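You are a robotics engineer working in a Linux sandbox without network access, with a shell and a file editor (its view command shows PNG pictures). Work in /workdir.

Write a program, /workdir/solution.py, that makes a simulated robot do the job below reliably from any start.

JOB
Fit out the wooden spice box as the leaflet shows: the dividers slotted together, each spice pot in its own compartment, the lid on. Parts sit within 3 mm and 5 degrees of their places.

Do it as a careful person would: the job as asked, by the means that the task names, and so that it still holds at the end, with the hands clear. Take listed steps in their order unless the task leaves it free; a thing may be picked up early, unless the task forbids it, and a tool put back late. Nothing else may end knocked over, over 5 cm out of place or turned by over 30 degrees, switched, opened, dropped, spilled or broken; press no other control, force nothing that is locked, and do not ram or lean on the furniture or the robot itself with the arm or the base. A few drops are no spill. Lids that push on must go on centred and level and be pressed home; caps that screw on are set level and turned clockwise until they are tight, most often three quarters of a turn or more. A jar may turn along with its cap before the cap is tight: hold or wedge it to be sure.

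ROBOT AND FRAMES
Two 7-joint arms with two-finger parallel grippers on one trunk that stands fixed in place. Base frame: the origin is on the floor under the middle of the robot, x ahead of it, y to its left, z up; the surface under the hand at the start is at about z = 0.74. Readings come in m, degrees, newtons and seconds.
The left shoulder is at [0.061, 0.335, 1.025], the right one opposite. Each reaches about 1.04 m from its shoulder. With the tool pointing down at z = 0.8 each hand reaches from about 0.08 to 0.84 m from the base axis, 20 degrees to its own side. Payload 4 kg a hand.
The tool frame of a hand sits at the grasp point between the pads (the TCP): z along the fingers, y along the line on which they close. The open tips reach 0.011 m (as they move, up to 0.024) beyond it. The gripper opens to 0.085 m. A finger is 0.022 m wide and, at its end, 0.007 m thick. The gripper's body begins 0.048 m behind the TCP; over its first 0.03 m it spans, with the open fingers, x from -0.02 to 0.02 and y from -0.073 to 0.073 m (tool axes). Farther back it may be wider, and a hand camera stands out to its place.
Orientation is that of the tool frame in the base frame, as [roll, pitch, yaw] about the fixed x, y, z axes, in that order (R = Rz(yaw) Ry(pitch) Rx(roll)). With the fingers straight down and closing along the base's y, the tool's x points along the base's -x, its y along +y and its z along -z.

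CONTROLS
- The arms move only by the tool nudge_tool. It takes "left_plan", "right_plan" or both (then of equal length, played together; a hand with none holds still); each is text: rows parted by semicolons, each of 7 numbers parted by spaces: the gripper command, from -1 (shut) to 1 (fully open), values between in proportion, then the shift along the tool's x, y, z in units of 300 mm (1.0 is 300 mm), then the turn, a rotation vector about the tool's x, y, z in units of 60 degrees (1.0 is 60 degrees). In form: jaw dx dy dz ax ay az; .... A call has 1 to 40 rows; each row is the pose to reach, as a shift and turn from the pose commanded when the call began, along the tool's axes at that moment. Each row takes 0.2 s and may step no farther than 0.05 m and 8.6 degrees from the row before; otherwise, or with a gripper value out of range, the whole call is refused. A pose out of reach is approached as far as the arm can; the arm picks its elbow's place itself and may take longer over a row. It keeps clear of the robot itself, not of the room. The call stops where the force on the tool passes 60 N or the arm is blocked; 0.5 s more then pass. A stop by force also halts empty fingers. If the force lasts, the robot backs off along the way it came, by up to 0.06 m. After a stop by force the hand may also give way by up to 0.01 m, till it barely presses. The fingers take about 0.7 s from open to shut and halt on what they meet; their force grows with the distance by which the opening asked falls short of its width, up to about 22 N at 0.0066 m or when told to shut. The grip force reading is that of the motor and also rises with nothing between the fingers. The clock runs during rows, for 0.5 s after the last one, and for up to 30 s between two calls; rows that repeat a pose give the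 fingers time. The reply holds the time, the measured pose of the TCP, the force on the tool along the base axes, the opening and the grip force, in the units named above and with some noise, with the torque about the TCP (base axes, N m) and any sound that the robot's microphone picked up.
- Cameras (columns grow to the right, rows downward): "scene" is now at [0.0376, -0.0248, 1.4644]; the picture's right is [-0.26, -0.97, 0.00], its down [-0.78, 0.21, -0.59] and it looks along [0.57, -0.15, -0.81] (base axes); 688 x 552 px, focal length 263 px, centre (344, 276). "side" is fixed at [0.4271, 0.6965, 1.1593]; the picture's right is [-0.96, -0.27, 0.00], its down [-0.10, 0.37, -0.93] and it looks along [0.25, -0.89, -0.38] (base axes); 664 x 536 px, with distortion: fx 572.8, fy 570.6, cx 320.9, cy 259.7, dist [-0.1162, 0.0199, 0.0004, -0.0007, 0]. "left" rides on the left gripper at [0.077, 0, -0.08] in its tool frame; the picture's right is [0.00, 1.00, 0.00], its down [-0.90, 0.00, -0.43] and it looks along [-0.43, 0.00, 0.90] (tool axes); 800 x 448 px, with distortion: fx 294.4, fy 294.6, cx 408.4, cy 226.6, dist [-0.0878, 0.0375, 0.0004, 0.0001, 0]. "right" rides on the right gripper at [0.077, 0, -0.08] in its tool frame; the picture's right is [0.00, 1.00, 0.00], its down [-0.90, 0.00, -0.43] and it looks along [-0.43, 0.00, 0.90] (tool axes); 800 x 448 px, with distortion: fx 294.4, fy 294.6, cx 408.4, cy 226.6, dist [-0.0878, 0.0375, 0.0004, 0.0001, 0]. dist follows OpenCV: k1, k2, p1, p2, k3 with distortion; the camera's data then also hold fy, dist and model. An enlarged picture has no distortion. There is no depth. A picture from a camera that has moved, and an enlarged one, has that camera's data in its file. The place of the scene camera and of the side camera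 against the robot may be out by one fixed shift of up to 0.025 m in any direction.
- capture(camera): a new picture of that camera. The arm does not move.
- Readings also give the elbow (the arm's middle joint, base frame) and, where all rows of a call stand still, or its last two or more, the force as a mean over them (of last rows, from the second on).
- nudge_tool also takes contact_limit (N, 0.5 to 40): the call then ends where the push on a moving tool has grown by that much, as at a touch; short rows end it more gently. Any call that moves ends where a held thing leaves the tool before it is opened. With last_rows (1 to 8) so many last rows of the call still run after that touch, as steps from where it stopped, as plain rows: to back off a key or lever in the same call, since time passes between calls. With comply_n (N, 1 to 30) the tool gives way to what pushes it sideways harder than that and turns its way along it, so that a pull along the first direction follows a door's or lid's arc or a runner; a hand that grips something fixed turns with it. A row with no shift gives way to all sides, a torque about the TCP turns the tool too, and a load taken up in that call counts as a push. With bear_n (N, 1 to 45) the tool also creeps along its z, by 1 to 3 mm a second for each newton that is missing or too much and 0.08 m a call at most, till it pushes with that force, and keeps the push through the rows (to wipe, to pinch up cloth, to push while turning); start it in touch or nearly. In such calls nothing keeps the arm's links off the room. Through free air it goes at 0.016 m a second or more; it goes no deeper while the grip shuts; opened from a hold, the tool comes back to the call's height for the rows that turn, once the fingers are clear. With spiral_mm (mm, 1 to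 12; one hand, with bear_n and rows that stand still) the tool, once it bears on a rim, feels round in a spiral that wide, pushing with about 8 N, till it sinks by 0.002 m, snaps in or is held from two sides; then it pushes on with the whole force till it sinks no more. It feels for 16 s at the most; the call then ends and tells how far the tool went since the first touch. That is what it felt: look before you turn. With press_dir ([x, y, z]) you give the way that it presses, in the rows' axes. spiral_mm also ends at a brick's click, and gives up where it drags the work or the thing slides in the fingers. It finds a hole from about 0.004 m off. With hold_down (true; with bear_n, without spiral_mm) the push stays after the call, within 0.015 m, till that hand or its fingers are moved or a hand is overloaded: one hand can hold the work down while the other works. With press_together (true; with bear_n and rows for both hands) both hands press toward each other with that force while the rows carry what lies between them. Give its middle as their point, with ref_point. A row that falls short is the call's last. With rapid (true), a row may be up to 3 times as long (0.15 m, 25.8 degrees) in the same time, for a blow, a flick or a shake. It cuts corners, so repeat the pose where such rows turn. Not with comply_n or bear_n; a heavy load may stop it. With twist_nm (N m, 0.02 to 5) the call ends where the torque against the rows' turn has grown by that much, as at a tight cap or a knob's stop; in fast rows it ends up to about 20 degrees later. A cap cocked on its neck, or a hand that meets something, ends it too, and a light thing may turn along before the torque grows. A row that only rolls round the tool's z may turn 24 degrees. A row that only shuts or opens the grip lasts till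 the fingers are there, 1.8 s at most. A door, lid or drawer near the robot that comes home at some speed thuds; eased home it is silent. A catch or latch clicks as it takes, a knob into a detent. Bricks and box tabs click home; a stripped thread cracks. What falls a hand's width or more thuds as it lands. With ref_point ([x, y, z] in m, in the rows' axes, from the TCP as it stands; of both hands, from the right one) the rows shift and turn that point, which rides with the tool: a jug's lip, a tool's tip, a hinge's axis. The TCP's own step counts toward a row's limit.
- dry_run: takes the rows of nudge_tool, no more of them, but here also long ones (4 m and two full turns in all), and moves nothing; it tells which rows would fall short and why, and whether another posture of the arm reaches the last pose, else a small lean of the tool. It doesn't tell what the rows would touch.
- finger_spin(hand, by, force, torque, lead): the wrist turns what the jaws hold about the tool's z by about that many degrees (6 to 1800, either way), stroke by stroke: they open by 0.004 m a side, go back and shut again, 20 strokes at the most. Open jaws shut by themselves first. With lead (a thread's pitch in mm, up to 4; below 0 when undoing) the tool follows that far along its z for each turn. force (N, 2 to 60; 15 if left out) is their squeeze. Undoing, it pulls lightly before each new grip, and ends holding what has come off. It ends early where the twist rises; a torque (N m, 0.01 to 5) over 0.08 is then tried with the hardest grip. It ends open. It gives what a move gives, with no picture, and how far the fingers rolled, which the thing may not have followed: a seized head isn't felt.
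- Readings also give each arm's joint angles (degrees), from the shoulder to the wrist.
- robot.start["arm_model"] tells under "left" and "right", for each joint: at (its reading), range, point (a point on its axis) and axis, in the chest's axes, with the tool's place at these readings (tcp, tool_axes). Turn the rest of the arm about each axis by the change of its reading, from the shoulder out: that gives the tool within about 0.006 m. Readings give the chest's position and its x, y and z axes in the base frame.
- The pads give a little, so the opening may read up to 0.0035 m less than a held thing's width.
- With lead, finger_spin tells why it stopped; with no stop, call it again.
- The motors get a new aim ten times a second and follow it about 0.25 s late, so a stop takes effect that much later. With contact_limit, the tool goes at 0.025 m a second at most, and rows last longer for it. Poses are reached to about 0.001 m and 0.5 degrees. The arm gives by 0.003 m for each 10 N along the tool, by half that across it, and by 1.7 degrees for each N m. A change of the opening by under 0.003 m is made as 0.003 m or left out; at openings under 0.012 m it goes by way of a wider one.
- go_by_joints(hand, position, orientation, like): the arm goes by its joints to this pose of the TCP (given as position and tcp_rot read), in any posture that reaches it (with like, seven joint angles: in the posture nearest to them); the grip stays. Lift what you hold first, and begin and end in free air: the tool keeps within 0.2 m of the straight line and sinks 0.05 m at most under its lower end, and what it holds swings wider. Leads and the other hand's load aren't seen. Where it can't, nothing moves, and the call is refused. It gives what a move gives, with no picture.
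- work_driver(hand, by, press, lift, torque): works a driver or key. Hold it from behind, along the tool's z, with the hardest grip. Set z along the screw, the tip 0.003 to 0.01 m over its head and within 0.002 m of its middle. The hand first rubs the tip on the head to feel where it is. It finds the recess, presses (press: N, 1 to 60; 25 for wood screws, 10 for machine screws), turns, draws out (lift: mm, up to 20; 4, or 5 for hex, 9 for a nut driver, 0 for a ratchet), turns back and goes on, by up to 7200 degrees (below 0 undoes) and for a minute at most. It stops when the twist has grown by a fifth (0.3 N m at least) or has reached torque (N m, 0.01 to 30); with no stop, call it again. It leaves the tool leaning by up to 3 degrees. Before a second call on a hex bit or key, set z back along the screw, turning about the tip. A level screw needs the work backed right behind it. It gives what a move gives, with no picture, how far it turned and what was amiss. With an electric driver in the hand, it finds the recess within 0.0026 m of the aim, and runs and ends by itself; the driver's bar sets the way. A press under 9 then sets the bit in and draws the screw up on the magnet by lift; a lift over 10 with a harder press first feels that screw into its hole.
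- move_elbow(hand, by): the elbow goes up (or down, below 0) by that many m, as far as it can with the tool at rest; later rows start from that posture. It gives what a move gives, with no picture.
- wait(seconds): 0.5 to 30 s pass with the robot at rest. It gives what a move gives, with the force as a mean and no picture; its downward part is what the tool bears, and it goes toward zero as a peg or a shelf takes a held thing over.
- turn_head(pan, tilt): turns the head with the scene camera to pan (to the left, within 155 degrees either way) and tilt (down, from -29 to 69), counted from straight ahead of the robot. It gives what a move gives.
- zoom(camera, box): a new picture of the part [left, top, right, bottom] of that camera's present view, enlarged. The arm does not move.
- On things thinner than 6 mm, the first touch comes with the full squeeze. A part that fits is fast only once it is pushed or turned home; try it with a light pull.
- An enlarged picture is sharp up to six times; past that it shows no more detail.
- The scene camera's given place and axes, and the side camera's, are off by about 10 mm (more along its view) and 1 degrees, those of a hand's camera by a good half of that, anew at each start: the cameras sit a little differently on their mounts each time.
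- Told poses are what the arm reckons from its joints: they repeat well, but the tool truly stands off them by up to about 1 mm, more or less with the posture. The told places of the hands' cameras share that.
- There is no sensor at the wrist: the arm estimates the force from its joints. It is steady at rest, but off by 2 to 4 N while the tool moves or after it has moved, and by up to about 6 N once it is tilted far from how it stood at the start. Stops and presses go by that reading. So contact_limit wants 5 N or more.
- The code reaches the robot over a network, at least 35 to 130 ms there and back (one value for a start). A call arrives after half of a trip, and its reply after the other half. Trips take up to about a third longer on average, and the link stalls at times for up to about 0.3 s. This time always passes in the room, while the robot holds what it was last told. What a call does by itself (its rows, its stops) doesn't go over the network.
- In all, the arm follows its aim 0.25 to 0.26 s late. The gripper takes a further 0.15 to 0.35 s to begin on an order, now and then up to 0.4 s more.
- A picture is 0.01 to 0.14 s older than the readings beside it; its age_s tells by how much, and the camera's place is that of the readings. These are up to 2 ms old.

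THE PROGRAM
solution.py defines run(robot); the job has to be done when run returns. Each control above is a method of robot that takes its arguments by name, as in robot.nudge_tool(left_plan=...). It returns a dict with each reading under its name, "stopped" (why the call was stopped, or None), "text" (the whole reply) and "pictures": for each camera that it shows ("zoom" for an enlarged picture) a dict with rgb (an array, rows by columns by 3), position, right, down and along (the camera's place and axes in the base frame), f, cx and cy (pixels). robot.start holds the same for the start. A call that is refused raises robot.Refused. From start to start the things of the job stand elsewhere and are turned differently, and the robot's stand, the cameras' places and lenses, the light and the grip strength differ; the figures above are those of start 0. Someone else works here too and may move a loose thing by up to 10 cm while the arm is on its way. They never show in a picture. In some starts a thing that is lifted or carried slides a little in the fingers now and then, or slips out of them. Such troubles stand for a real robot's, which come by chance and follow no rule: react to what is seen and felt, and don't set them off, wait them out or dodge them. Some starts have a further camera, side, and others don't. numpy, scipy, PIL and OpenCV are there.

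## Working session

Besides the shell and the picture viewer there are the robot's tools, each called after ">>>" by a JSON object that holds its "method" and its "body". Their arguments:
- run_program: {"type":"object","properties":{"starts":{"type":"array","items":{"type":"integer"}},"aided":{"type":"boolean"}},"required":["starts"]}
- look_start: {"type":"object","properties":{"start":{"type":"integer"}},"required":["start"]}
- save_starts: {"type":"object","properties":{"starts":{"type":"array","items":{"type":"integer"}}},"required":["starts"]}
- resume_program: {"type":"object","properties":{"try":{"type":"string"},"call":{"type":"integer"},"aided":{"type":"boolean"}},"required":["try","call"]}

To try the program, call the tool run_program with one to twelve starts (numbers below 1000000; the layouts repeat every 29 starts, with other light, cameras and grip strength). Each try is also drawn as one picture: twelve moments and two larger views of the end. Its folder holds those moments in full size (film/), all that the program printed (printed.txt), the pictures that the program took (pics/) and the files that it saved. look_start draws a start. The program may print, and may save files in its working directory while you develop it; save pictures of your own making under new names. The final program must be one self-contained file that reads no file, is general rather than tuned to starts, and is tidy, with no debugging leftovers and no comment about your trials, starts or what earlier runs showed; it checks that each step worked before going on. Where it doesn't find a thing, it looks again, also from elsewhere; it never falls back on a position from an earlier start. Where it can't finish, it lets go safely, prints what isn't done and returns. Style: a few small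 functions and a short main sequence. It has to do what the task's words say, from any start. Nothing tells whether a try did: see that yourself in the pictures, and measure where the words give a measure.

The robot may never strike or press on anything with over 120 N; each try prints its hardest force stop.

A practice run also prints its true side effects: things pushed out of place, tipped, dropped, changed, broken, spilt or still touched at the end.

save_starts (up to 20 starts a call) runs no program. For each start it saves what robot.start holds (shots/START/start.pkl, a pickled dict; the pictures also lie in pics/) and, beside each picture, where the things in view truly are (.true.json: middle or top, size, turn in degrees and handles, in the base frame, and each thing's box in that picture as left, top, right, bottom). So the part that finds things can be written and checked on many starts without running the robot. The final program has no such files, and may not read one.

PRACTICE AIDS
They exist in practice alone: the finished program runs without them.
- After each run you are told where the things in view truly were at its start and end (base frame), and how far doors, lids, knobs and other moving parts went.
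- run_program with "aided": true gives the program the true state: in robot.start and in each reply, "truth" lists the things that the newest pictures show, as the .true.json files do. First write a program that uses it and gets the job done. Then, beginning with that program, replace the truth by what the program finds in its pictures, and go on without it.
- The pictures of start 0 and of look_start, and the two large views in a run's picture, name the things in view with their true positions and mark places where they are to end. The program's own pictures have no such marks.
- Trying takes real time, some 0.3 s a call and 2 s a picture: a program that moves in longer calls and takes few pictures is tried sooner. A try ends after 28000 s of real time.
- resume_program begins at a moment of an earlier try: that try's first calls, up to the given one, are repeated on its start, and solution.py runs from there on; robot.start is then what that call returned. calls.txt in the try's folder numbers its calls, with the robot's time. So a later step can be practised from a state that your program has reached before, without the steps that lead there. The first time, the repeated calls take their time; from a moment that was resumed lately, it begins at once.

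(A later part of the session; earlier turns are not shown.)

```bash
cd /workdir && ls && wc -l p*.py && cat p1_vision.py
```

```text
aided1.py
aided2.py
an1.py
an2.py
an3.py
base.py
build.py
cal0.npy
cal0.py
col.pkl
col2.pkl
dev_tail.py
dv.py
exp1.py
f2.py
f_model.py
fall.pkl
fall_true.pkl
geo.py
kin.py
lg.py
mont.py
nt.sh
p1_vision.py
p2_old.py
p2_things.py
p2b_fallen.py
p3_arm.py
p3_old.py
p4_job.py
p4_old.py
pics
runs
shots
solution.py
st_meas.py
start0
summ.py
t_cal.py
t_col.py
t_col2.py
t_col3.py
t_col4.py
t_col5.py
t_common.py
t_div.py
t_end.py
t_end2.py
t_fall0.py
t_fall1.py
t_fall2.py
t_glob.py
t_lid.py
t_plan.py
t_pot0.py
t_pot1.py
t_q.py
t_slip.py
trims.pkl
v
x_drop.py
x_knob.py
  214 p1_vision.py
   75 p2_old.py
   87 p2_things.py
   75 p2b_fallen.py
  146 p3_arm.py
  126 p3_old.py
  416 p4_job.py
  292 p4_old.py
 1431 total
"""Fits out the spice box as its leaflet shows: dividers, pots, lid."""
from collections import namedtuple

import cv2
import numpy as np
from numpy.linalg import inv, norm
from scipy.ndimage import gaussian_filter1d
from scipy.optimize import linear_sum_assignment
from scipy.spatial.transform import Rotation

UP = np.array([0.0, 0.0, 1.0])


# ---------------------------------------------------------------- poses (4 x 4, metres and degrees)

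def unit(vectors):
    return vectors / norm(vectors, axis=-1, keepdims=True)


def matrix(axes, position):
    out = np.eye(4)
    out[:3, :3], out[:3, 3] = axes, position
    return out


def pose(x=0.0, y=0.0, z=0.0, yaw=0.0):
    return matrix(Rotation.from_euler("z", yaw, degrees=True).as_matrix(), [x, y, z])


def from_twist(twist):
    return matrix(Rotation.from_rotvec(twist[3:]).as_matrix(), twist[:3])


def to_twist(place):
    return np.r_[place[:3, 3], Rotation.from_matrix(place[:3, :3]).as_rotvec()]


def carry(place, points):
    return points @ place[:3, :3].T + place[:3, 3]


def at_height(place, z):
    return pose(z=z - place[2, 3]) @ place


def yaw_of(place):
    return np.degrees(np.arctan2(place[1, 0], place[0, 0]))


def angle_between(a, b):
    return np.degrees(np.arctan2(norm(np.cross(a, b)), a @ b))


def apart(a, b):
    """Distance between two places, seen from above."""
    return norm(a[:2, 3] - b[:2, 3])


def wrap(angle, period):
    return (angle + period / 2) % period - period / 2


# ---------------------------------------------------------------- outlines: rows of point, outward normal, by-hue flag

def line(x, y, z, nx, ny, by_hue=0):
    return np.column_stack(np.broadcast_arrays(x, y, z, nx, ny, 0, by_hue)).astype(float)


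def moved(outline, place):
    return np.column_stack([carry(place, outline[:, :3]), outline[:, 3:6] @ place[:3, :3].T, outline[:, 6]])


def square(half, z=0.0):
    side = line(half, np.linspace(0.005 - half, half - 0.005, 60), z, 1, 0)
    return np.vstack([moved(side, pose(yaw=yaw)) for yaw in (0, 90, 180, 270)])


def circle(radius, z=0.0):
    angle = np.linspace(0, 2 * np.pi, 72, endpoint=False)
    return line(radius * np.cos(angle), radius * np.sin(angle), z, np.cos(angle), np.sin(angle))


def strip(side_points, end_points, end_x=0.0995, end_z=-0.0036):
    half = np.vstack([line(np.linspace(-0.094, 0.094, side_points), 0.003, 0, 0, 1),
                      line(end_x, np.linspace(-0.0015, 0.0015, end_points), end_z, 1, 0, by_hue=1)])
    return np.vstack([half, moved(half, pose(yaw=180))])


# ---------------------------------------------------------------- seeing

def camera_pose(picture):
    axes = np.column_stack([picture["right"], picture["down"], picture["along"]])
    return matrix(Rotation.from_matrix(axes).as_matrix(), picture["position"])


def mean_colour(colours, low, high):
    """The mean of the colours that rank between two shares, from dark to white."""
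    colours = colours[np.isfinite(colours[..., 0])]
    return colours[np.argsort(colours.min(1))][int(low * len(colours)):int(high * len(colours)) + 1].mean(0)


class View:
    """A hand camera's picture that tells the colour of any point of the room."""

    def __init__(self, picture, camera, tool, width):
        self.rgb = cv2.GaussianBlur(picture["rgb"].astype(np.float32), (0, 0), 0.6)
        self.camera, self.tool, self.width = camera, tool, width
        self.focal = np.array([picture["f"], picture.get("fy", picture["f"])])
        self.centre = np.array([picture["cx"], picture["cy"]]) - 0.5
        self.lens = picture.get("dist", [0] * 5)
        self.white = mean_colour(self.rgb[::8, ::8], 0.75, 0.9)  # that of the table

    def pixels(self, points):
        local = carry(inv(self.camera), points)
        x, y = np.moveaxis(np.clip(local[..., :2] / np.maximum(local[..., 2:], 1e-3), -3, 3), -1, 0)
        k1, k2, p1, p2, k3 = self.lens
        r = x * x + y * y
        gain = 1 + r * (k1 + r * (k2 + r * k3))
        return self.centre + self.focal * np.stack([x * gain + 2 * p1 * x * y + p2 * (r + 2 * x * x),
                                                    y * gain + 2 * p2 * x * y + p1 * (r + 2 * y * y)], -1)

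    def behind_fingers(self, points):
        eye = carry(inv(self.tool), self.camera[:3, 3])
        ray = carry(inv(self.tool), points) - eye
        hit = eye + ray * (0.015 - eye[0]) / np.minimum(ray[..., :1], -1e-6)
        y, z = np.abs(hit[..., 1]) - self.width / 2, hit[..., 2]
        outer = np.interp(z, [-0.055, -0.018, -0.012, 0.02], [0.058, 0.036, 0.019, 0.012])
        return (z < 0.02) & (y < outer) & ((y > -0.17 * self.width - 0.001) | (z < -0.045))

    def colours(self, points):
        """RGB at a grid (rows x columns x 3) of points; NaN where they are out of sight."""
        out = cv2.remap(self.rgb, self.pixels(points).astype(np.float32), None, cv2.INTER_LINEAR,
                        borderValue=(np.nan,) * 3)
        out[self.behind_fingers(points)] = np.nan
        return out


def search(view, shape, around, reach, yaws, cell, count=1):
    """The places within reach of `around`, at its height, where a shape's outline fits best, with their scores."""
    size = int(norm(shape.outline[:, :2], axis=1).max() / cell) + 2
    span = cell * np.arange(-int(reach / cell) - size, int(reach / cell) + size + 1)
    xs, ys = around[0, 3] + span, around[1, 3] + span
    plan = view.colours(np.stack(np.broadcast_arrays(xs[:, None], ys, around[2, 3]), -1))
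    plan = np.log(plan + 25 if shape.tint is None else np.maximum(plan @ shape.tint, 0) + 25)
    slope = np.nan_to_num(cv2.Sobel(plan, -1, 0, 1) + 1j * cv2.Sobel(plan, -1, 1, 0))
    if shape.tint is None:
        power, field = 2, (slope ** 2).sum(2) / ((np.abs(slope) ** 2).sum(2) + 0.1)
    else:
        power, field = 1, shape.outward * slope / np.sqrt(np.abs(slope) ** 2 + 0.3)
    scores = []
    for yaw in yaws:
        turned = moved(shape.outline, pose(yaw=yaw))
        kernel = np.zeros((2 * size + 1,) * 2, complex)
        np.add.at(kernel, tuple(np.rint(turned[:, :2] / cell).astype(int).T + size),
                  (turned[:, 3] + 1j * turned[:, 4]) ** power / len(turned))
        scores.append(sum(cv2.filter2D(part(field), -1, part(kernel).copy())
                          for part in (np.real, np.imag))[size:-size, size:-size])
    best, turn, found = np.max(scores, 0), np.argmax(scores, 0), []
    for _ in range(count):
        i, j = np.unravel_index(best.argmax(), best.shape)
        found.append((pose(xs[i + size], ys[j + size], around[2, 3], yaws[turn[i, j]]), best[i, j]))
        cv2.circle(best, (int(j), int(i)), int(0.048 / cell), -1, -1)
    return found


def edges(view, outline, reach):
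    """For the outline's points in sight: the normal of the sight plane through the edge seen near each,
    how far that plane lies from the point, and a weight that is zero where there is no edge."""
    points, normals = outline[:, :3], outline[:, 3:6]
    eye = view.camera[:3, 3]
    step = 0.5 * np.median((points - eye) @ view.camera[:3, 2]) / view.focal[0]
    n = max(int(reach / step), 3) + 4
    profile = view.colours(points[:, None] + step * np.arange(-n, n + 1)[:, None] * normals[:, None])
    seen = np.isfinite(profile).all((1, 2))
    points, normals, by_hue, profile = points[seen], normals[seen], outline[seen, 6], profile[seen]
    slope = gaussian_filter1d(profile, 1.2, axis=1, order=1)
    inside = profile[:, :1] / (norm(profile[:, :1], axis=2, keepdims=True) + 1)
    slope -= 0.75 * by_hue[:, None, None] * (slope * inside).sum(2, keepdims=True) * inside
    strength = norm(slope, axis=2)
    k = strength[:, 3:-3].argmax(1) + 3
    before, peak, after = (strength[np.arange(len(k)), k + d] for d in (-1, 0, 1))
    offset = step * (k - n + np.clip(0.5 * (before - after) / np.minimum(before - 2 * peak + after, -1e-6), -1, 1))
    planes = unit(np.cross(points + offset[:, None] * normals - eye, np.cross(UP, normals)))
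    found = (peak > 1.2) & (peak >= np.maximum(before, after))
    return points, planes, offset * (planes * normals).sum(1), found * (0.0003 / step) ** 2


def levers(points, planes, frame):
    """How a small twist of a frame moves points that ride with it toward the planes."""
    local = planes @ frame[:3, :3]
    return np.hstack([local, np.cross(carry(inv(frame), points), local)])


def fit(views, outline, place, slack, reaches=(0.003, 0.0015, 0.001), mount_slack=np.zeros(6)):
    """Moves a place, by about its slack (a twist), till the outline lies on the edges in the views.
    With mount_slack the cameras' common error is found too. Returns the place, the share of the
    outline in sight that fits, and that error."""
    scale, first, state = np.r_[slack, mount_slack], [view.camera for view in views], np.zeros(12)
    for reach in reaches:
        now, rows = place @ from_twist(scale[:6] * state[:6]), []
        for view, camera in zip(views, first):
            view.camera = camera @ from_twist(scale[6:] * state[6:])
            points, planes, gaps, trust = edges(view, moved(outline, now), reach)
            rows.append(np.column_stack([levers(points, planes, now), -levers(points, planes, view.camera),
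                                         gaps, trust]))
        rows = np.vstack(rows)
        gains, gaps, trust = rows[:, :12] * scale, rows[:, 12], rows[:, 13]
        change = np.zeros(12)
        for spread in np.geomspace(reach, max(reach / 6, 0.0002), 8):
            weights = trust / (spread ** 2 + (gaps - gains @ change) ** 2)
            change = np.linalg.solve(gains.T * weights @ gains + np.eye(12), gains.T * weights @ gaps - state)
        state += change
    share = ((trust > 0) & (np.abs(gaps - gains @ change) < 0.0006)).sum() / max(len(rows), len(outline) / 5)
    return place @ from_twist(scale[:6] * state[:6]), share, from_twist(scale[6:] * state[6:])
```

```bash
cd /workdir && cat p2_things.py p2b_fallen.py
```

```text
# ---------------------------------------------------------------- the things of the job

# tint: the mix of R, G, B in which the edges show (None: any change of colour); outward: +1 if it rises outward.
Shape = namedtuple("Shape", "outline tint outward period")
DARK_WOOD, LIGHT_WOOD = np.float32([0, 0.4, 0.6]), np.float32([1, 0, -1])
BOX = Shape(square(0.108), DARK_WOOD, 1, 90)
LID_RIM = Shape(square(0.108), DARK_WOOD, 1, 90)
LID_FRAME = Shape(np.vstack([square(0.108), square(0.090) * [1, 1, 1, -1, -1, 1, 1]]), DARK_WOOD, 1, 90)
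STRIP = Shape(strip(40, 25), LIGHT_WOOD, -1, 180)
HELD_STRIP = STRIP._replace(outline=strip(40, 25, 0.0972, 0))  # from near by, the top of the end's bevel shows
SEATED_STRIP = STRIP._replace(outline=strip(40, 0))
RINGS = Shape(np.vstack([circle(0.0237), circle(0.0259)]), None, 0, 5)
RACK_PITCH = 0.034
RACK = Shape(np.vstack([moved(strip(60, 15), pose(y=RACK_PITCH * (k - 1.5))) for k in range(4)]), LIGHT_WOOD, -1, 180)

FLAT = np.array([0.005, 0.005, 0, 0, 0, 0.03])
LEVEL = np.array([0.005, 0.005, 0.003, 0, 0, 0.03])
FREE = np.array([0.005, 0.005, 0.003, 0.03, 0.03, 0.03])

# A part's origin is the middle of its outline. rest: its height as laid out; hang: how far the part reaches below it;
# grip: the height of the fingers' lowest corner over it; grip_period: the hand may take it every so many degrees.
Part = namedtuple("Part", "shape rest hang grip grip_period opening width")
TABLE, FLOOR, RIM, PITCH = 0.740, 0.749, 0.808, 0.066
LEAFLET = 0.80  # it stands behind this x
DIVIDER = Part(STRIP, 0.789, 0.038, -0.023, 180, 0.020, 0.006)
POT = Part(RINGS, 0.7767, 0.0367, 0.0015, 5, 0.026, 0.013)
LID = Part(LID_RIM, 0.7547, 0.0147, 0.002, 5, 0.036, 0.022)

# Places in the box, from the middle of its rim, in the leaflet's order. Pots go with the colour of their spice.
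LOWER_PLACES = [pose(x, 0, -0.021, -90) for x in (PITCH / 2, -PITCH / 2)]
UPPER_PLACES = [pose(0, y, -0.021, 0) for y in (-PITCH / 2, PITCH / 2)]
SPICES = {"turmeric": (0.93, 0.68, 0.14), "chilli": (0.68, 0.23, 0.17), "coriander": (0.75, 0.63, 0.42),
          "cardamom": (0.38, 0.49, 0.22), "salt": (0.89, 0.89, 0.88), "mustard": (0.27, 0.25, 0.22),
          "cumin": (0.46, 0.35, 0.25), "rock salt": (0.92, 0.64, 0.66), "mace": (0.89, 0.43, 0.16)}
POT_PLACES = {name: pose(PITCH * (1 - k // 3), PITCH * (1 - k % 3), -0.0223) for k, name in enumerate(SPICES)}
LID_PLACE = pose(z=0.0087)


class Trouble(Exception):
    """A step did not work."""


class Missing(Trouble):
    """A part has to be looked for again."""


class BoxMoved(Missing):
    """The box has to be looked for again."""


def in_box(box, points):
    return np.abs(carry(inv(box), points)[..., :2]).max(-1) < 0.125


def measure(views, shape, guess, reach=0.012, slack=FLAT, sags=(0,)):
    """The place of a thing near a guessed place, or that much lower; None if the views don't show it there."""
    round_ = shape is RINGS
    yaws = yaw_of(guess) + (np.zeros(1) if round_ else np.arange(-5, 5.1, 1.0))
    place, score = max((search(views[0], shape, pose(z=-sag) @ guess, reach, yaws, 0.0005 if round_ else 0.001)[0]
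                        for sag in sags), key=lambda found: found[1])
    place = place @ pose(yaw=-yaw_of(guess)) @ matrix(guess[:3, :3], 0)
    place, share, _ = fit(views, shape.outline, place, slack * [1, 1, 1, 1, 1, not round_],
                          (0.001, 0.001) if round_ else (0.003, 0.0015, 0.001))
    return place if (score > 0.3 and share > 0.4 if round_ else score > 0.15 and share > 0.6) else None


def slot_mark(view, place):
    """How plainly a divider's top edge is broken where its slots lie."""
    along = np.arange(-0.012, 0.0121, 0.001)
    points = np.stack(np.broadcast_arrays(np.array([[-PITCH / 2], [PITCH / 2]]) + along, 0, 0), -1)
    tone = np.log(view.colours(carry(place, points)) + 10)
    ramp = np.linspace(tone[:, :3].mean(1), tone[:, -3:].mean(1), len(along), axis=1)
    return np.nan_to_num(norm(tone - ramp, axis=2).mean(1)).max()


def colour_misfit(view, colours, spices):
    """How unlike some spices the colours in a view are; hue counts for more than brightness."""
    r, g, b = np.moveaxis(1.4 * np.log((colours / view.white + 0.35) / np.add(spices, 0.35)), -1, 0)
    return norm([r - g, g - b, 0.2 * (r + g + b)], axis=0)


def spice_misfits(view, place):
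    """How unlike each spice the top of a pot looks, where it doesn't shine."""
    top = view.colours(carry(place, np.stack([circle(r)[:, :3] for r in (0.011, 0.014, 0.017, 0.02)])))
    return colour_misfit(view, mean_colour(top, 0.05, 0.3), list(SPICES.values()))


# ---------------------------------------------------------------- a pot that has fallen: rows of middle and axis

def wire(radius, heights, angles, low, high, lengthwise=0):
    """Points of a pot with its axis along z, seen from the side of x. Rows: point, direction of the edge there,
    and the range of the cosine between the axis and the line of sight in which it shows."""
    z, a = (grid.ravel() for grid in np.meshgrid(np.subtract(heights, POT.hang / 2), np.radians(angles)))
    direction = (0, 0, 1) if lengthwise else (-np.sin(a), np.cos(a), 0)
    return np.column_stack(np.broadcast_arrays(radius * np.cos(a), radius * np.sin(a), z, *direction, low, high))


NEAR, AROUND = np.linspace(-77, 77, 8), np.arange(0, 360, 45)
POT_EDGES = np.vstack([wire(0.026, [0.0085, 0.024], NEAR, -0.85, 0.85),
                       wire(0.026, [0.0365], NEAR, -0.85, 2), wire(0.026, [0.0365], NEAR + 180, 0.2, 2),
                       wire(0.026, [0.001], NEAR, -2, 0.85), wire(0.026, [0.001], NEAR + 180, -2, -0.2),
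                       wire(0.0237, [0.0365], AROUND, 0.2, 2), wire(0.0065, [0.05], AROUND[::2], -0.4, 2),
                       wire(0.026, [0.005, 0.012, 0.02, 0.03], [-84, 84], -0.85, 0.85, lengthwise=1),
                       wire(0.0065, [0.041, 0.044, 0.047], [-84, 84], -0.4, 0.85, lengthwise=1)])
POT_COLOURED = np.vstack([wire(0.026, [0.012, 0.02], [-50, 0, 50], -2, 0.85),
                          wire(0.018, [0.0365], AROUND[::2], 0.4, 2)])


def edge_field(view, blur):
    """Per pixel, the doubled direction of the edges near it."""
    bright = np.log(view.rgb + 25)
    slope = cv2.Sobel(bright, -1, 1, 0) + 1j * cv2.Sobel(bright, -1, 0, 1)
    field = (slope ** 2).sum(2) / ((np.abs(slope) ** 2).sum(2) + 0.02)
    return cv2.GaussianBlur(np.dstack([field.real, field.imag]).astype(np.float32), (0, 0), blur)


def pot_likeness(view, field, pots, spice):
    """How much a view looks like a pot of a spice in each of some poses."""
    middles, axes = pots[:, None, :3], pots[:, 3:]
    sight = unit(view.camera[:3, 3] - pots[:, :3])
    across, facing = unit(np.cross(axes, sight)), (axes * sight).sum(1, keepdims=True)
    frames = np.stack([np.cross(across, axes), across, axes], 1)
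    shown, dyed = (np.clip(0.5 + 5 * np.minimum(facing - rows[:, 6], rows[:, 7] - facing), 0, 1)
                   for rows in (POT_EDGES, POT_COLOURED))
    runs = (view.pixels(middles + 0.001 * frames) - view.pixels(middles)) @ [1, 1j] @ POT_EDGES[:, 3:6].T
    seen = cv2.remap(field, view.pixels(middles + POT_EDGES[:, :3] @ frames).astype(np.float32), None, cv2.INTER_LINEAR)
    outline = -(shown * (seen @ [1, 1j] * runs.conj() / runs).real).sum(1) / np.sqrt(60 * shown.sum(1))
    misfit = colour_misfit(view, view.colours(middles + POT_COLOURED[:, :3] @ frames), spice)
    return outline * np.sqrt(np.average(np.nan_to_num(1 / (1 + (misfit / 0.35) ** 2)), 1, dyed))


def mean_likeness(views, pots, spice, blur):
    sums, counts = np.zeros(len(pots)), np.ones(len(pots))
    for view in views:
        field = edge_field(view, blur)
        for batch in np.array_split(np.arange(len(pots)), len(pots) // 5000 + 1):
            batch = batch[np.isfinite(view.colours(pots[batch, None, :3] + circle(0.028)[::18, :3])).all((1, 2))]
            if len(batch):
                sums[batch] += pot_likeness(view, field, pots[batch], spice)
                counts[batch] += 1
    return sums / counts


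def fit_fallen(views, spice, box, others, middle, reach):
    """Tries poses of a pot at rest around a point, apart from the other pots, and refines the best of them.
    Returns the very best, and its likeness."""
    rng, count = np.random.default_rng(0), 8000 + int(2.5e6 * reach ** 2)
    pots = np.c_[middle + rng.uniform(-reach, reach, (count, 3)), unit(rng.normal(size=(count, 3)))]
    ground = np.where(in_box(box, pots[:, :3]), np.where(pots[:, 5] > 0.9, DIVIDER.rest, FLOOR), TABLE)
    pots[:, 2] = ground + 0.026 * norm(pots[:, 3:5], axis=1) + POT.hang / 2 * np.abs(pots[:, 5])
    for spread in np.geomspace(1, 0.08, 14):
        taken = (pots[:, 0] > LEAFLET) | (norm(pots[:, None, :2] - others, axis=2) < 0.033).any(1)
        likeness = mean_likeness(views, pots, spice, max(3 * spread, 0.8)) - taken
        pots = pots[np.argsort(-likeness)]
        cells = np.floor(pots / (spread ** 0.5 * np.array([0.008, 0.008, 0.02, 0.5, 0.5, 0.5])))
        best = pots[np.sort(np.unique(cells, axis=0, return_index=True)[1])][:int(400 * spread)]
        steps = spread * rng.normal(size=(8 * len(best), 6)) * np.repeat([0.003, 0.15], 3)
        pots = np.vstack([best, np.repeat(best, 8, 0) + steps])
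        pots[:, 3:] = unit(pots[:, 3:])
    return best[0], likeness.max()
```

```bash
cd /workdir && cat p3_arm.py
```

```text
# ---------------------------------------------------------------- the arms

FINGERS, WRIST = 0.0235, 0.333  # from the finger tips back to the TCP, and to the wrist
CLEAR = 0.90                    # a height of the TCP at which the fingers pass over all things of the job
FRONT = LEAFLET - 0.04          # the x up to which the hand may pass sideways
SMALLEST_STEPS = np.repeat([0.001, np.radians(0.5)], 3)
LEANS = np.arange(26, 44)
TURNS = np.arange(0, 360, 5)


def hand(x, y, z, heading, lean):
    """The tool pose with the finger tips at a point, leaning forward toward the heading."""
    axes = Rotation.from_euler("ZYX", [heading, -lean, 180], degrees=True).as_matrix()
    return matrix(axes, np.array([x, y, z]) - FINGERS * axes[:, 2])


class Arm:
    def __init__(self, robot, side, home):
        self.robot, self.side, self.home = robot, side, home
        self.shoulder = np.array([0.061, 0.335 if side == "left" else -0.335, 1.025])
        self.opening = 0.085
        self.read(robot.start)
        self.camera_to_tool = []  # as told with each picture
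        self.trim = np.eye(4)     # from the camera's told pose to its true one

    def read(self, reply):
        turn = Rotation.from_euler("xyz", reply[self.side + "_tcp_rot"], degrees=True)
        self.tool = matrix(turn.as_matrix(), reply[self.side + "_position"])
        self.width = reply[self.side + "_width"]
        self.twisted = abs(reply[self.side + "_joint angles"][2]) > 25
        return reply.get("stopped")

    def unfold(self):
        """Swings the arm into its plain posture, with the hand at home and the camera in front."""
        angles = Rotation.from_matrix(self.home[:3, :3]).as_euler("xyz", degrees=True)
        try:
            self.read(self.robot.go_by_joints(hand=self.side, position=self.home[:3, 3].tolist(),
                                              orientation=angles.tolist(), like=[0, 0, 0, 110, 0, 50, 0]))
        except self.robot.Refused:
            self.move(self.home)

    def move(self, goal, step=0.04, **options):
        """Goes straight to a pose. Tells whether it ended at a touch, if contact_limit is given."""
        twist = to_twist(inv(self.tool) @ goal)
        count = int(max(norm(twist[:3]) / step, norm(twist[3:]) / 0.13)) + 1
        shares = np.minimum(np.arange(1, count + 3) / count, 1)
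        rows = ["%.4f " % (self.opening / 0.0425 - 1) + " ".join("%.5f" % value for value in row)
                for row in np.outer(shares, twist / np.repeat([0.3, np.pi / 3], 3))]
        stopped = self.read(self.robot.nudge_tool(**{self.side + "_plan": "; ".join(rows)}, **options))
        if stopped and not (options and "as was asked" in stopped):
            raise Trouble(f"the {self.side} arm stopped: {stopped}")
        return bool(stopped)

    def set_fingers(self, opening):
        self.opening = opening
        self.move(self.tool)

    def lower(self, depth, force):
        return self.move(pose(z=-depth) @ self.tool, step=0.004, contact_limit=force)

    def settle(self, goal, rider=np.eye(4)):
        """Brings a frame that rides with the tool as near to a pose as the arm's smallest steps allow."""
        self.move(goal @ inv(rider), step=0.015)
        for _ in range(6):
            now = self.tool @ rider
            error = np.r_[(goal - now)[:3, 3], to_twist(goal @ inv(now))[3:]] / SMALLEST_STEPS
            steps = from_twist(np.where(np.abs(error) > 0.55, error, 0) * SMALLEST_STEPS)
            if np.abs(error).max() <= 0.55:
                return
            self.move(matrix(steps[:3, :3] @ self.tool[:3, :3], steps[:3, 3] + self.tool[:3, 3]))

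    def travel(self, goal, front=FRONT):
        """Goes to a pose over the things on the table; sideways only before the line x = front."""
        if self.tool[2, 3] < min(goal[2, 3], CLEAR) - 0.005:
            self.move(at_height(self.tool, min(goal[2, 3], CLEAR)), step=0.02)
        if abs(self.tool[1, 3] - goal[1, 3]) > 0.05:
            for end in (self.tool, goal):
                if end[0, 3] > front:
                    self.move(pose(x=front - end[0, 3]) @ end)
        self.move(goal)

    def park(self):
        if self.twisted:  # so near the trunk as home, the elbow would swing out
            self.travel(pose(x=0.15) @ self.home)
            self.unfold()
        elif norm((self.tool - self.home)[:3, 3]) > 0.01:
            self.travel(self.home)

    def view_of(self, reply, name):
        picture = reply["pictures"][name]
        told = camera_pose(picture)
        self.camera_to_tool.append(to_twist(inv(told) @ self.tool))
        return View(picture, told @ self.trim, told @ from_twist(np.mean(self.camera_to_tool, 0)), self.width)

    def aimed(self, tool, point):
        """A tool pose, shifted level till the camera looks straight at a point."""
        camera = tool @ inv(from_twist(np.mean(self.camera_to_tool, 0)))
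        middle = camera[:3, 3] + camera[:3, 2] * (point[2] - camera[2, 3]) / camera[2, 2]
        return pose(*(point - middle)) @ tool

    def look(self, details=()):
        """A picture of the hand's camera, and an enlarged one of each of the given points that it shows."""
        views = [self.view_of(self.robot.capture(camera=self.side), self.side)]
        corner = np.array(views[0].rgb.shape[1::-1]) - (160, 90)
        for point in details:
            if np.isfinite(views[0].colours(point[None, None])).all():
                left, top = np.clip(views[0].pixels(point) - (80, 45), 0, corner).astype(int).tolist()
                reply = self.robot.zoom(camera=self.side, box=[left, top, left + 160, top + 90])
                views.append(self.view_of(reply, "zoom"))
        return views

    def steepest(self, point):
        """The pose over a point with the fingers as nearly straight down as the arm's reach allows."""
        out = point[:2] - self.shoulder[:2]
        lean = np.degrees(np.arcsin(np.clip((norm(out) - np.clip(norm(out), 0.35, 0.69)) / WRIST, -0.5, 0.5)))
        return at_height(hand(*point, np.degrees(np.arctan2(out[1], out[0])), lean), CLEAR)

    def strain(self, place, headings):
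        """How awkward it is to take something at a place, for each lean (rows) and heading (columns)."""
        right = self.side == "right"
        headings, leans = wrap(headings, 360), LEANS[:, None]
        h, l = np.radians(headings), np.radians(leans)
        x = place[0, 3] - WRIST * np.sin(l) * np.cos(h) - self.shoulder[0]
        y = place[1, 3] - WRIST * np.sin(l) * np.sin(h) - self.shoulder[1]
        z = WRIST * np.cos(l) - self.shoulder[2]
        swing = headings - np.degrees(np.arctan2(y, x))
        limits = [norm([x, y, 0 * x + z + 0.87], axis=0) - 0.70, 0.31 - norm([x, y, 0 * x + z + 0.77], axis=0),
                  0.14 - x, (np.abs(headings + (25 if right else 45)) - (75 if right else 87)) / 500]
        if right:  # a wall runs along this side: keep the elbow and the camera in
            limits += [0.0019 * np.maximum(swing + 45, 0) - 0.6 * y - 0.045,
                       (place[1, 3] < -0.36) * (33 - leans) / 500]
        return (200 * sum(np.maximum(limit, 0) for limit in limits)
                + ((swing + 25 * right) / 90) ** 2 + (leans - LEANS[0]) / 30)


def plan_grasp(arm, part, source, goal):
    """The easiest way to carry a part: its strain, the tool's pose on the part, and the part's turn at the goal."""
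    first, last = yaw_of(source) + TURNS, yaw_of(goal) + TURNS
    allowed = (TURNS[:, None] % part.grip_period == 0) & ((TURNS[:, None] - TURNS) % part.shape.period == 0)
    cost = (arm.strain(source, first)[:, :, None] + arm.strain(goal, last)[:, None]
            + np.where(allowed, (wrap(first[:, None] - last, 360) / 120) ** 2, np.inf))
    lean, start, end = np.unravel_index(cost.argmin(), cost.shape)
    tips = part.grip + 0.011 * np.sin(np.radians(LEANS[lean]))
    return cost.min(), pose(yaw=TURNS[start]) @ hand(0.005, 0, tips, 0, LEANS[lean]), pose(yaw=TURNS[end] - TURNS[start])
```

```bash
cd /workdir && cat p4_job.py
```

```text
# ---------------------------------------------------------------- finding the things

# Finger tip poses (x, y, z, heading, lean) to look around from.
BOX_LOOKOUTS = [(0.52, 0.0, 1.05, -10, 28), (0.58, 0.12, 1.05, -45, 28), (0.45, -0.1, 1.05, -20, 32)]
RACK_LOOKOUTS = [(0.54, 0.33, 1.05, -80, 26), (0.42, 0.25, 1.05, 0, 26), (0.62, 0.2, 1.05, -45, 26)]
LID_LOOKOUTS = [(0.68, 0.27, 1.02, 0, 28), (0.5, 0.25, 1.05, 0, 26), (0.55, 0.05, 1.05, -20, 28)]
POT_LOOKOUTS = [(0.66, -0.02, 1.0, 15, 30), (0.42, 0.0, 1.0, 15, 26), (0.40, -0.18, 1.0, -10, 26),
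                (0.40, -0.34, 1.0, -30, 26), (0.56, -0.30, 1.0, -25, 26), (0.74, -0.30, 1.0, -20, 30)]
# The same from the middle of the box's rim, for finding how a camera sits.
TRIM_POSES = {"left": [(-0.05, 0, 0.17, 0, 26), (-0.03, 0.05, 0.09, 0, 26), (-0.02, -0.04, 0.11, -20, 28),
                       (0.04, 0.05, 0.09, -85, 30), (-0.04, 0.05, 0.13, -85, 30)],
              "right": [(-0.05, -0.02, 0.17, 20, 26), (-0.04, 0.04, 0.09, 20, 28), (-0.01, -0.06, 0.09, 25, 26),
                        (-0.03, 0.03, 0.11, -25, 28)]}


def candidates(arm, shape, height, lookouts, cell):
    """Looks around from one pose after another; yields what still looks like the shape from right above."""
    yaws = np.arange(-shape.period / 2, shape.period / 2, 2)
    arm.opening = 0.085
    for lookout in lookouts:
        arm.travel(hand(*lookout))
        view, = arm.look()
        for guess, _ in search(view, shape, at_height(view.camera, height), 0.3, yaws, cell, 2):
            arm.travel(hand(min(guess[0, 3] - 0.05, FRONT), guess[1, 3], 1.0, -15, 28))
            (place, score), = search(arm.look()[0], shape, guess, 0.04, yaws, cell)
            note("cand", place, score)
            if score > 0.4:
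                yield place


def trim_camera(arm, box):
    """Finds how the hand's camera really sits by looking at the box from several sides. Returns the box's place."""
    views, arm.opening = [], 0.085
    for x, y, z, heading, lean in TRIM_POSES[arm.side]:
        arm.travel(hand(box[0, 3] + x, box[1, 3] + y, RIM + z, heading, lean))
        views += arm.look()
    box, share, trim = fit(views, BOX.outline, box, FLAT, (0.025, 0.018, 0.012, 0.008, 0.005, 0.003, 0.002, 0.001, 0.001),
                           np.repeat([0.002, 0.001], 3))
    note("trim", box, share, (to_twist(trim) * 1000).round(1))
    if share < 0.75 or norm(trim[:3, 3]) > 0.03:
        return None
    arm.trim = arm.trim @ trim
    return box


def find_box(arm):
    for guess in candidates(arm, BOX, RIM, BOX_LOOKOUTS, 0.004):
        box = trim_camera(arm, guess)
        if box is not None:
            return box
    raise Trouble("the box is not to be seen")


def find_dividers(arm, box):
    """The places of the dividers that stand outside the box, by name."""
    for shape in (RACK, STRIP):
        for guess in candidates(arm, shape, DIVIDER.rest, RACK_LOOKOUTS, 0.002):
            if in_box(box, guess[:3, 3]):
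                continue
            if shape is RACK:
                guess = guess @ pose(y=RACK_PITCH / 2)
            heading = wrap(yaw_of(guess) + 45, 180) - 45
            arm.travel(hand(guess[0, 3], guess[1, 3], 0.95, heading, 26) @ pose(x=-0.03))
            views = arm.look()
            row = [measure(views, STRIP, guess @ pose(y=k * RACK_PITCH), 0.008) for k in range(-3, 4)]
            marks = [(slot_mark(views[0], place), place) for place in row
                     if place is not None and not in_box(box, place[:3, 3])]
            note("marks", guess, [round(float(mark), 2) for mark, _ in marks])
            if marks:
                return {LOWER: [place for mark, place in marks if mark > 0.12],
                        UPPER: [place for mark, place in marks if mark <= 0.12]}
    return {}


def find_lid(arm, box):
    for guess in candidates(arm, LID_FRAME, LID.rest, LID_LOOKOUTS, 0.003):
        if not in_box(box, guess[:3, 3]):
            return {"lid": [guess]}
    return {}


def survey(arm, shift=0.0):
    """Pictures of the table where the pots stand, and of the box."""
    views, arm.opening = [], 0.085
    for lookout in POT_LOOKOUTS:
        arm.travel(pose(-shift, shift) @ hand(*lookout))
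        views += arm.look()
    return views


def standing_pots(views, box):
    """For each upright pot on the table or in the box: its place, and how unlikely each spice is for it."""
    pots = []
    for view in views:
        inside = search(view, RINGS, box @ POT_PLACES["salt"], 0.08, [0], 0.001, 9)
        outside = search(view, RINGS, at_height(view.camera, POT.rest), 0.3, [0], 0.001, 18)
        for place, score in inside + [found for found in outside if not in_box(box, found[0][:3, 3])]:
            if score > 0.4:
                pot = next((pot for pot in pots if apart(pot[0][1], place) < 0.012), [])
                if not pot:
                    pots.append(pot)
                pot.append((score, place, spice_misfits(view, place)))
    for pot in pots:
        scores, places, misfits = zip(*pot)
        yield places[np.argmax(scores)], np.median(misfits, 0) + max(0.75 - max(scores), 0) * 2 + 0.3 / len(pot)


def find_pots(views, box, installed):
    """The places of the upright pots, by name. In doubt, an installed pot is taken to be where it was put."""
    pots = list(standing_pots(views, box))
    cost = np.reshape([misfits - [0.3 * (name in installed and apart(place, box @ spot) < 0.01)
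                                  for name, spot in POT_PLACES.items()] for place, misfits in pots], (-1, len(SPICES)))
    for i, k in zip(*linear_sum_assignment(cost)): note("pot " + list(SPICES)[k], pots[i][0], cost[i, k])  # dev
    return {list(SPICES)[k]: [pots[i][0]] for i, k in zip(*linear_sum_assignment(cost)) if cost[i, k] < 1.1}


def find_fallen(arm, views, box, name, others):
    """Looks for a pot in any pose, first in the given views, then from near by. Returns its middle and axis."""
    for _ in range(3):
        guess, _ = fit_fallen(views, SPICES[name], box, others, box[:3, 3] - [0.15, 0.15, 0], 0.34)
        close = []
        for x, y in ((-0.03, 0.05), (-0.03, -0.05), (-0.09, 0), (0.02, 0)):
            arm.travel(hand(np.clip(guess[0] + x, 0.3, FRONT), max(guess[1] + y, -0.36), 0.92, -10, 28))
            close += arm.look()
        pot, likeness = fit_fallen(close, SPICES[name], box, others, guess[:3], 0.025)
        note("fallen " + name, pose(*pot[:3] + 0.007 * pot[3:]), likeness, angle_between(pot[3:], UP), guess.round(3), _)
        if likeness > 0.24:
            return pot[:3], pot[3:]
        others = np.vstack([others, guess[:2]])
    raise Missing("it is not to be seen, upright or not")


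# ---------------------------------------------------------------- handling a part

def ends_of(part, place):
    return carry(place, np.array([[0.0995, 0, 0], [-0.0995, 0, 0]])) if part is DIVIDER else ()


def inspect(arm, part, guess, grasp, box):
    """Goes over a part with the hand turned as it would take it, and measures it."""
    arm.opening = part.opening + 0.04 * (part is DIVIDER)
    arm.travel(arm.aimed(at_height(guess @ grasp, CLEAR), guess[:3, 3]))
    if part is DIVIDER and in_box(box, guess[:3, 3]):  # the walls fix it lengthwise
        place = measure(arm.look(), SEATED_STRIP, guess, 0.004)
        if place is not None:
            place = place @ pose(x=(inv(place) @ guess)[0, 3])
    else:
        place = measure(arm.look(ends_of(part, guess)), part.shape, guess, 0.012, FLAT if part is POT else LEVEL)
    if place is None or abs(place[2, 3] - guess[2, 3]) > 0.002:
        raise Missing("it is not where it should be")
    return place


def pick(arm, part, place, grasp):
    """Grips a part that is seen to stand still. Returns its pose in the tool's frame."""
    arm.opening = part.opening
    for _ in range(2):
        arm.settle(pose(z=0.035) @ place @ grasp)
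        seen = measure(arm.look(), part.shape, place, 0.006)
        if seen is None or apart(seen, place) > 0.003:
            raise Missing("it has moved")
        place = seen
    if arm.lower(arm.tool[2, 3] - (place @ grasp)[2, 3], 8):
        raise Trouble("the fingers met something")
    arm.set_fingers(0)
    if not holds(arm, part):
        raise Trouble("the grip missed")
    return check_hold(arm, part, inv(arm.tool) @ place, 0.003)


def holds(arm, part):
    return arm.opening == 0 and -0.004 < arm.width - part.width < 0.002


def check_hold(arm, part, hold, play):
    """Checks that a part is still in the hand, and within some play of its pose there. Returns that pose."""
    if not holds(arm, part):
        raise Trouble("it slipped out")
    if part is POT:  # the fingers hide it, and centre it
        return hold
    views = arm.look(ends_of(part, arm.tool @ hold))
    guess = views[0].tool @ hold
    if part is LID:
        seen = measure(views, part.shape, guess, play + 0.002, FREE, np.arange(0, 0.01, 0.001))
    else:
        seen = measure(views, HELD_STRIP, guess, play + 0.002)
    if seen is not None: note("hold", seen, (to_twist(inv(guess) @ seen) * 1000).round(2))  # dev
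    if seen is None or apart(seen, guess) > play:
        raise Trouble("it slid in the fingers")
    return inv(views[0].tool) @ seen


def measure_box(arm, box):
    seen = measure(arm.look(), BOX, box, 0.003, LEVEL)
    if seen is None:
        raise BoxMoved("the box is not where it was")
    return seen


def put(arm, part, hold, box, spot):
    """Carries the part in the hand over the box and lowers it into its place. Returns the box's place."""
    foot = pose(z=-part.hang)
    arm.travel(at_height(box @ spot, RIM + 0.015) @ inv(hold @ foot), box[0, 3] - 0.05 if part is LID else FRONT)
    if part is LID:
        hold = check_hold(arm, part, hold, 0.006)
    else:
        check_hold(arm, part, hold, 0.0006)
        box = measure_box(arm, box)
    arm.settle(at_height(box @ spot, box[2, 3] + 0.003), hold @ foot)
    note("entry", arm.tool @ hold, (to_twist(inv(box @ spot) @ arm.tool @ hold @ foot) * 1000).round(1))
    if part is DIVIDER:
        if arm.lower(0.012, 8):
            raise Trouble("it catches on the rim")
        note("entered", arm.tool @ hold, (to_twist(inv(box @ spot) @ arm.tool @ hold @ foot) * 1000).round(1))
        check_hold(arm, part, hold, 0.0013)
    arm.lower((arm.tool @ hold)[2, 3] - (box @ spot)[2, 3] + 0.004, 8)
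    note("seat", arm.tool @ hold, (to_twist(inv(box @ spot) @ arm.tool @ hold) * 1000).round(1))
    if (arm.tool @ hold)[2, 3] > (box @ spot)[2, 3] + (0.012 if part is POT else 0.002):
        raise Trouble("it does not go home")
    if part is DIVIDER:
        check_hold(arm, part, hold, 0.002)
    return box


def put_back(arm, origin):
    """Sets the thing in the hand down where it was taken."""
    arm.travel(at_height(origin, CLEAR), min(arm.tool[0, 3], FRONT))
    arm.settle(pose(z=0.04) @ origin)
    arm.lower(0.042, 8)


def transfer(arm, part, source, grasp, box, spot):
    """Moves a part to its spot in the box. Returns the box's place."""
    try:
        hold = pick(arm, part, source, grasp)
        origin = arm.tool
        try:
            return put(arm, part, hold, box, spot)
        except Trouble:
            note("trouble " + str(sys.exc_info()[1]), arm.tool)
            if holds(arm, part):
                put_back(arm, origin)
            raise
    finally:
        arm.set_fingers(part.opening)
        arm.move(at_height(arm.tool, CLEAR), step=0.02)


def grip_fallen(arm, middle, axis):
    """Takes a pot that is not upright by its knob or else its body, from above, with the camera on the knob's side.
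    Returns the pot's middle in the tool's frame, the lean that sets it upright, and the opening that frees it."""
    steep = arm.steepest(middle)
    lean, across = angle_between(-steep[:3, 2], axis), unit(np.cross(steep[:3, 2], axis))
    pot = matrix(np.column_stack([np.cross(across, axis), across, axis]), middle)
    knob = hand(0.007, 0, POT.hang / 2 + POT.grip + 0.011 * np.sin(np.radians(lean)), 0, lean), 0.034, (0.009, 0.015)
    body = hand(0, 0, 0, 0, lean) @ pose(z=0.008), 0.075, (0.04, 0.056)
    for grasp, opening, widths in [knob, body][int(lean > 110):]:
        arm.opening = opening
        arm.travel(steep)
        arm.travel(at_height(pot @ grasp, CLEAR))
        arm.settle(pose(z=0.045) @ pot @ grasp)
        arm.lower(0.045, 8)
        arm.set_fingers(0)
        note("grip fallen", arm.tool, lean, arm.width, (arm.tool - pot @ grasp)[:3, 3].round(4))
        hold, held = carry(inv(arm.tool), middle), widths[0] < arm.width < widths[1]
        if not held:
            arm.set_fingers(opening)
        arm.move(at_height(arm.tool, CLEAR), step=0.02)
        arm.move(steep)
        if held:
            return hold, lean, opening
    raise Trouble("the fingers can't get at it")


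def stand_up(arm, middle, axis, box, others):
    """Sets a fallen pot down on a free spot of the table, turned toward upright as far as the hand can lean."""
    spots = np.mgrid[0.62:FRONT:0.01, -0.4:-0.19:0.01].reshape(2, -1).T + [0, box[1, 3]]
    x, y = spots[norm(spots[:, None] - others, axis=2).min(1, initial=0.1).argmax()]
    hold, lean, opening = grip_fallen(arm, middle, axis)
    try:
        tool = hand(0, 0, 0, 0, min(lean, 55))
        tool[:3, 3] += np.array([x, y, TABLE + 0.06]) - carry(tool, hold)
        arm.travel(at_height(tool, CLEAR))
        arm.move(tool, step=0.02)
        arm.lower(0.045, 8)
        note("set down", arm.tool)
    finally:
        arm.set_fingers(opening)
        arm.move(at_height(arm.tool, CLEAR), step=0.02)


# ---------------------------------------------------------------- the job

LOWER, UPPER = "divider with its slots up", "divider with its slots down"
DIVIDER_STEPS = [(LOWER, DIVIDER, spot) for spot in LOWER_PLACES] + [(UPPER, DIVIDER, spot) for spot in UPPER_PLACES]
POT_STEPS = [(name, POT, spot) for name, spot in POT_PLACES.items()]
LID_STEP = ("lid", LID, LID_PLACE)


class Bench:
    """The two arms, and where the box and the parts were last seen."""

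    def __init__(self, robot):
        self.left = Arm(robot, "left", hand(0.45, 0.35, 1.03, 0, 25))
        self.right = Arm(robot, "right", hand(0.42, -0.30, 1.05, -10, 25))
        self.box, self.seen, self.installed = None, {}, set()

    def use(self, arm):
        (self.left if arm is self.right else self.right).park()
        if arm.twisted:
            arm.park()
        return arm

    def prepare(self):
        self.left.unfold()
        self.right.unfold()
        self.box = find_box(self.left)
        if trim_camera(self.use(self.right), self.box) is None:
            raise Trouble("the right hand's camera does not show the box")

    def look_for_pots(self, shift=0.0):
        views = survey(self.use(self.right), shift)
        self.seen = find_pots(views, self.box, self.installed)
        return views

    def rescue(self, name, shift):
        """Looks for a pot that may have fallen over or lie on top of something, and stands it on the table."""
        views = self.look_for_pots(shift)
        others = np.reshape([places[0][:2, 3] for other, places in self.seen.items() if other != name], (-1, 2))
        middle, axis = find_fallen(self.right, views, self.box, name, others)
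        if angle_between(axis, UP) < 10 and middle[2] < FLOOR + POT.hang:
            self.seen[name] = [pose(*middle[:2], POT.hang + (FLOOR if in_box(self.box, middle) else TABLE))]
        else:
            self.seen = {}
            stand_up(self.use(self.right), middle, axis, self.box, others)

    def locate(self, name, part):
        """Where the next part of a name is; looks around if that is not known."""
        if not self.seen.get(name):
            if part is POT:
                self.look_for_pots()
            else:
                self.seen = (find_lid if part is LID else find_dividers)(self.use(self.left), self.box)
        if not self.seen.get(name):
            raise Missing("it is not to be seen")
        return self.seen[name][0]

    def sits(self, place, spot):
        return apart(place, self.box @ spot) < 0.002 and place[2, 3] < (self.box @ spot)[2, 3] + 0.002

    def bring(self, part, place, spot):
        """Measures a part, and moves it to its spot unless it sits there. Returns where it is seen then."""
        own = self.right if part is POT else self.left
        plans = {arm: plan_grasp(arm, part, place, self.box @ spot) for arm in (self.left, self.right)}
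        arm = self.use(min(plans, key=lambda arm: plans[arm][0] + 5 * (arm is not own)))
        _, grasp, turn = plans[arm]
        if part is LID:
            arm.travel(at_height(self.box @ spot @ turn @ grasp, CLEAR))
            self.box = measure_box(arm, self.box)
        place = inspect(arm, part, place, grasp, self.box)
        if self.sits(place, spot):
            return place
        self.box = transfer(arm, part, place, grasp, self.box, spot @ turn)
        return inspect(arm, part, self.box @ spot @ turn, grasp, self.box)

    def install(self, name, part, spot):
        """Brings a part to its spot, and tries again till it is seen to sit there."""
        misses = 0
        for attempt in range(14):
            try:
                if part is POT and misses >= 2:
                    misses = 1
                    self.rescue(name, 0.02 * (attempt % 3))
                self.seen[name][0] = place = self.bring(part, self.locate(name, part), spot)
                note("DONE " + name, place, ((place - self.box @ spot)[:3, 3] * 1000).round(1))
                if self.sits(place, spot):
                    del self.seen[name][0]
                    self.installed.add(name)
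                    return
            except Trouble as trouble:
                print(f"{name}: {trouble}")
                if isinstance(trouble, Missing):
                    self.seen, misses = {}, misses + 1
                if isinstance(trouble, BoxMoved):
                    self.box = find_box(self.use(self.left))
        raise Trouble(f"the {name} is not in its place")

    def stray_pots(self):
        """Looks over all pots once more; returns the steps that have to be done again."""
        self.look_for_pots()
        return [(name, part, spot) for name, part, spot in POT_STEPS
                if not any(self.sits(place, spot) for place in self.seen.get(name, ()))]

    def clear_away(self):
        for arm in (self.left, self.right):
            try:
                arm.park()
            except Trouble as trouble:
                print(trouble)


def run(robot):
    bench = Bench(robot)
    try:
        bench.prepare()
        for step in DIVIDER_STEPS + POT_STEPS:
            bench.install(*step)
        for step in bench.stray_pots():
            bench.install(*step)
        bench.install(*LID_STEP)
        print("The spice box is fitted out.")
    except (Trouble, robot.Refused) as trouble:
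        print(f"Not finished: {trouble}")
    bench.clear_away()
```

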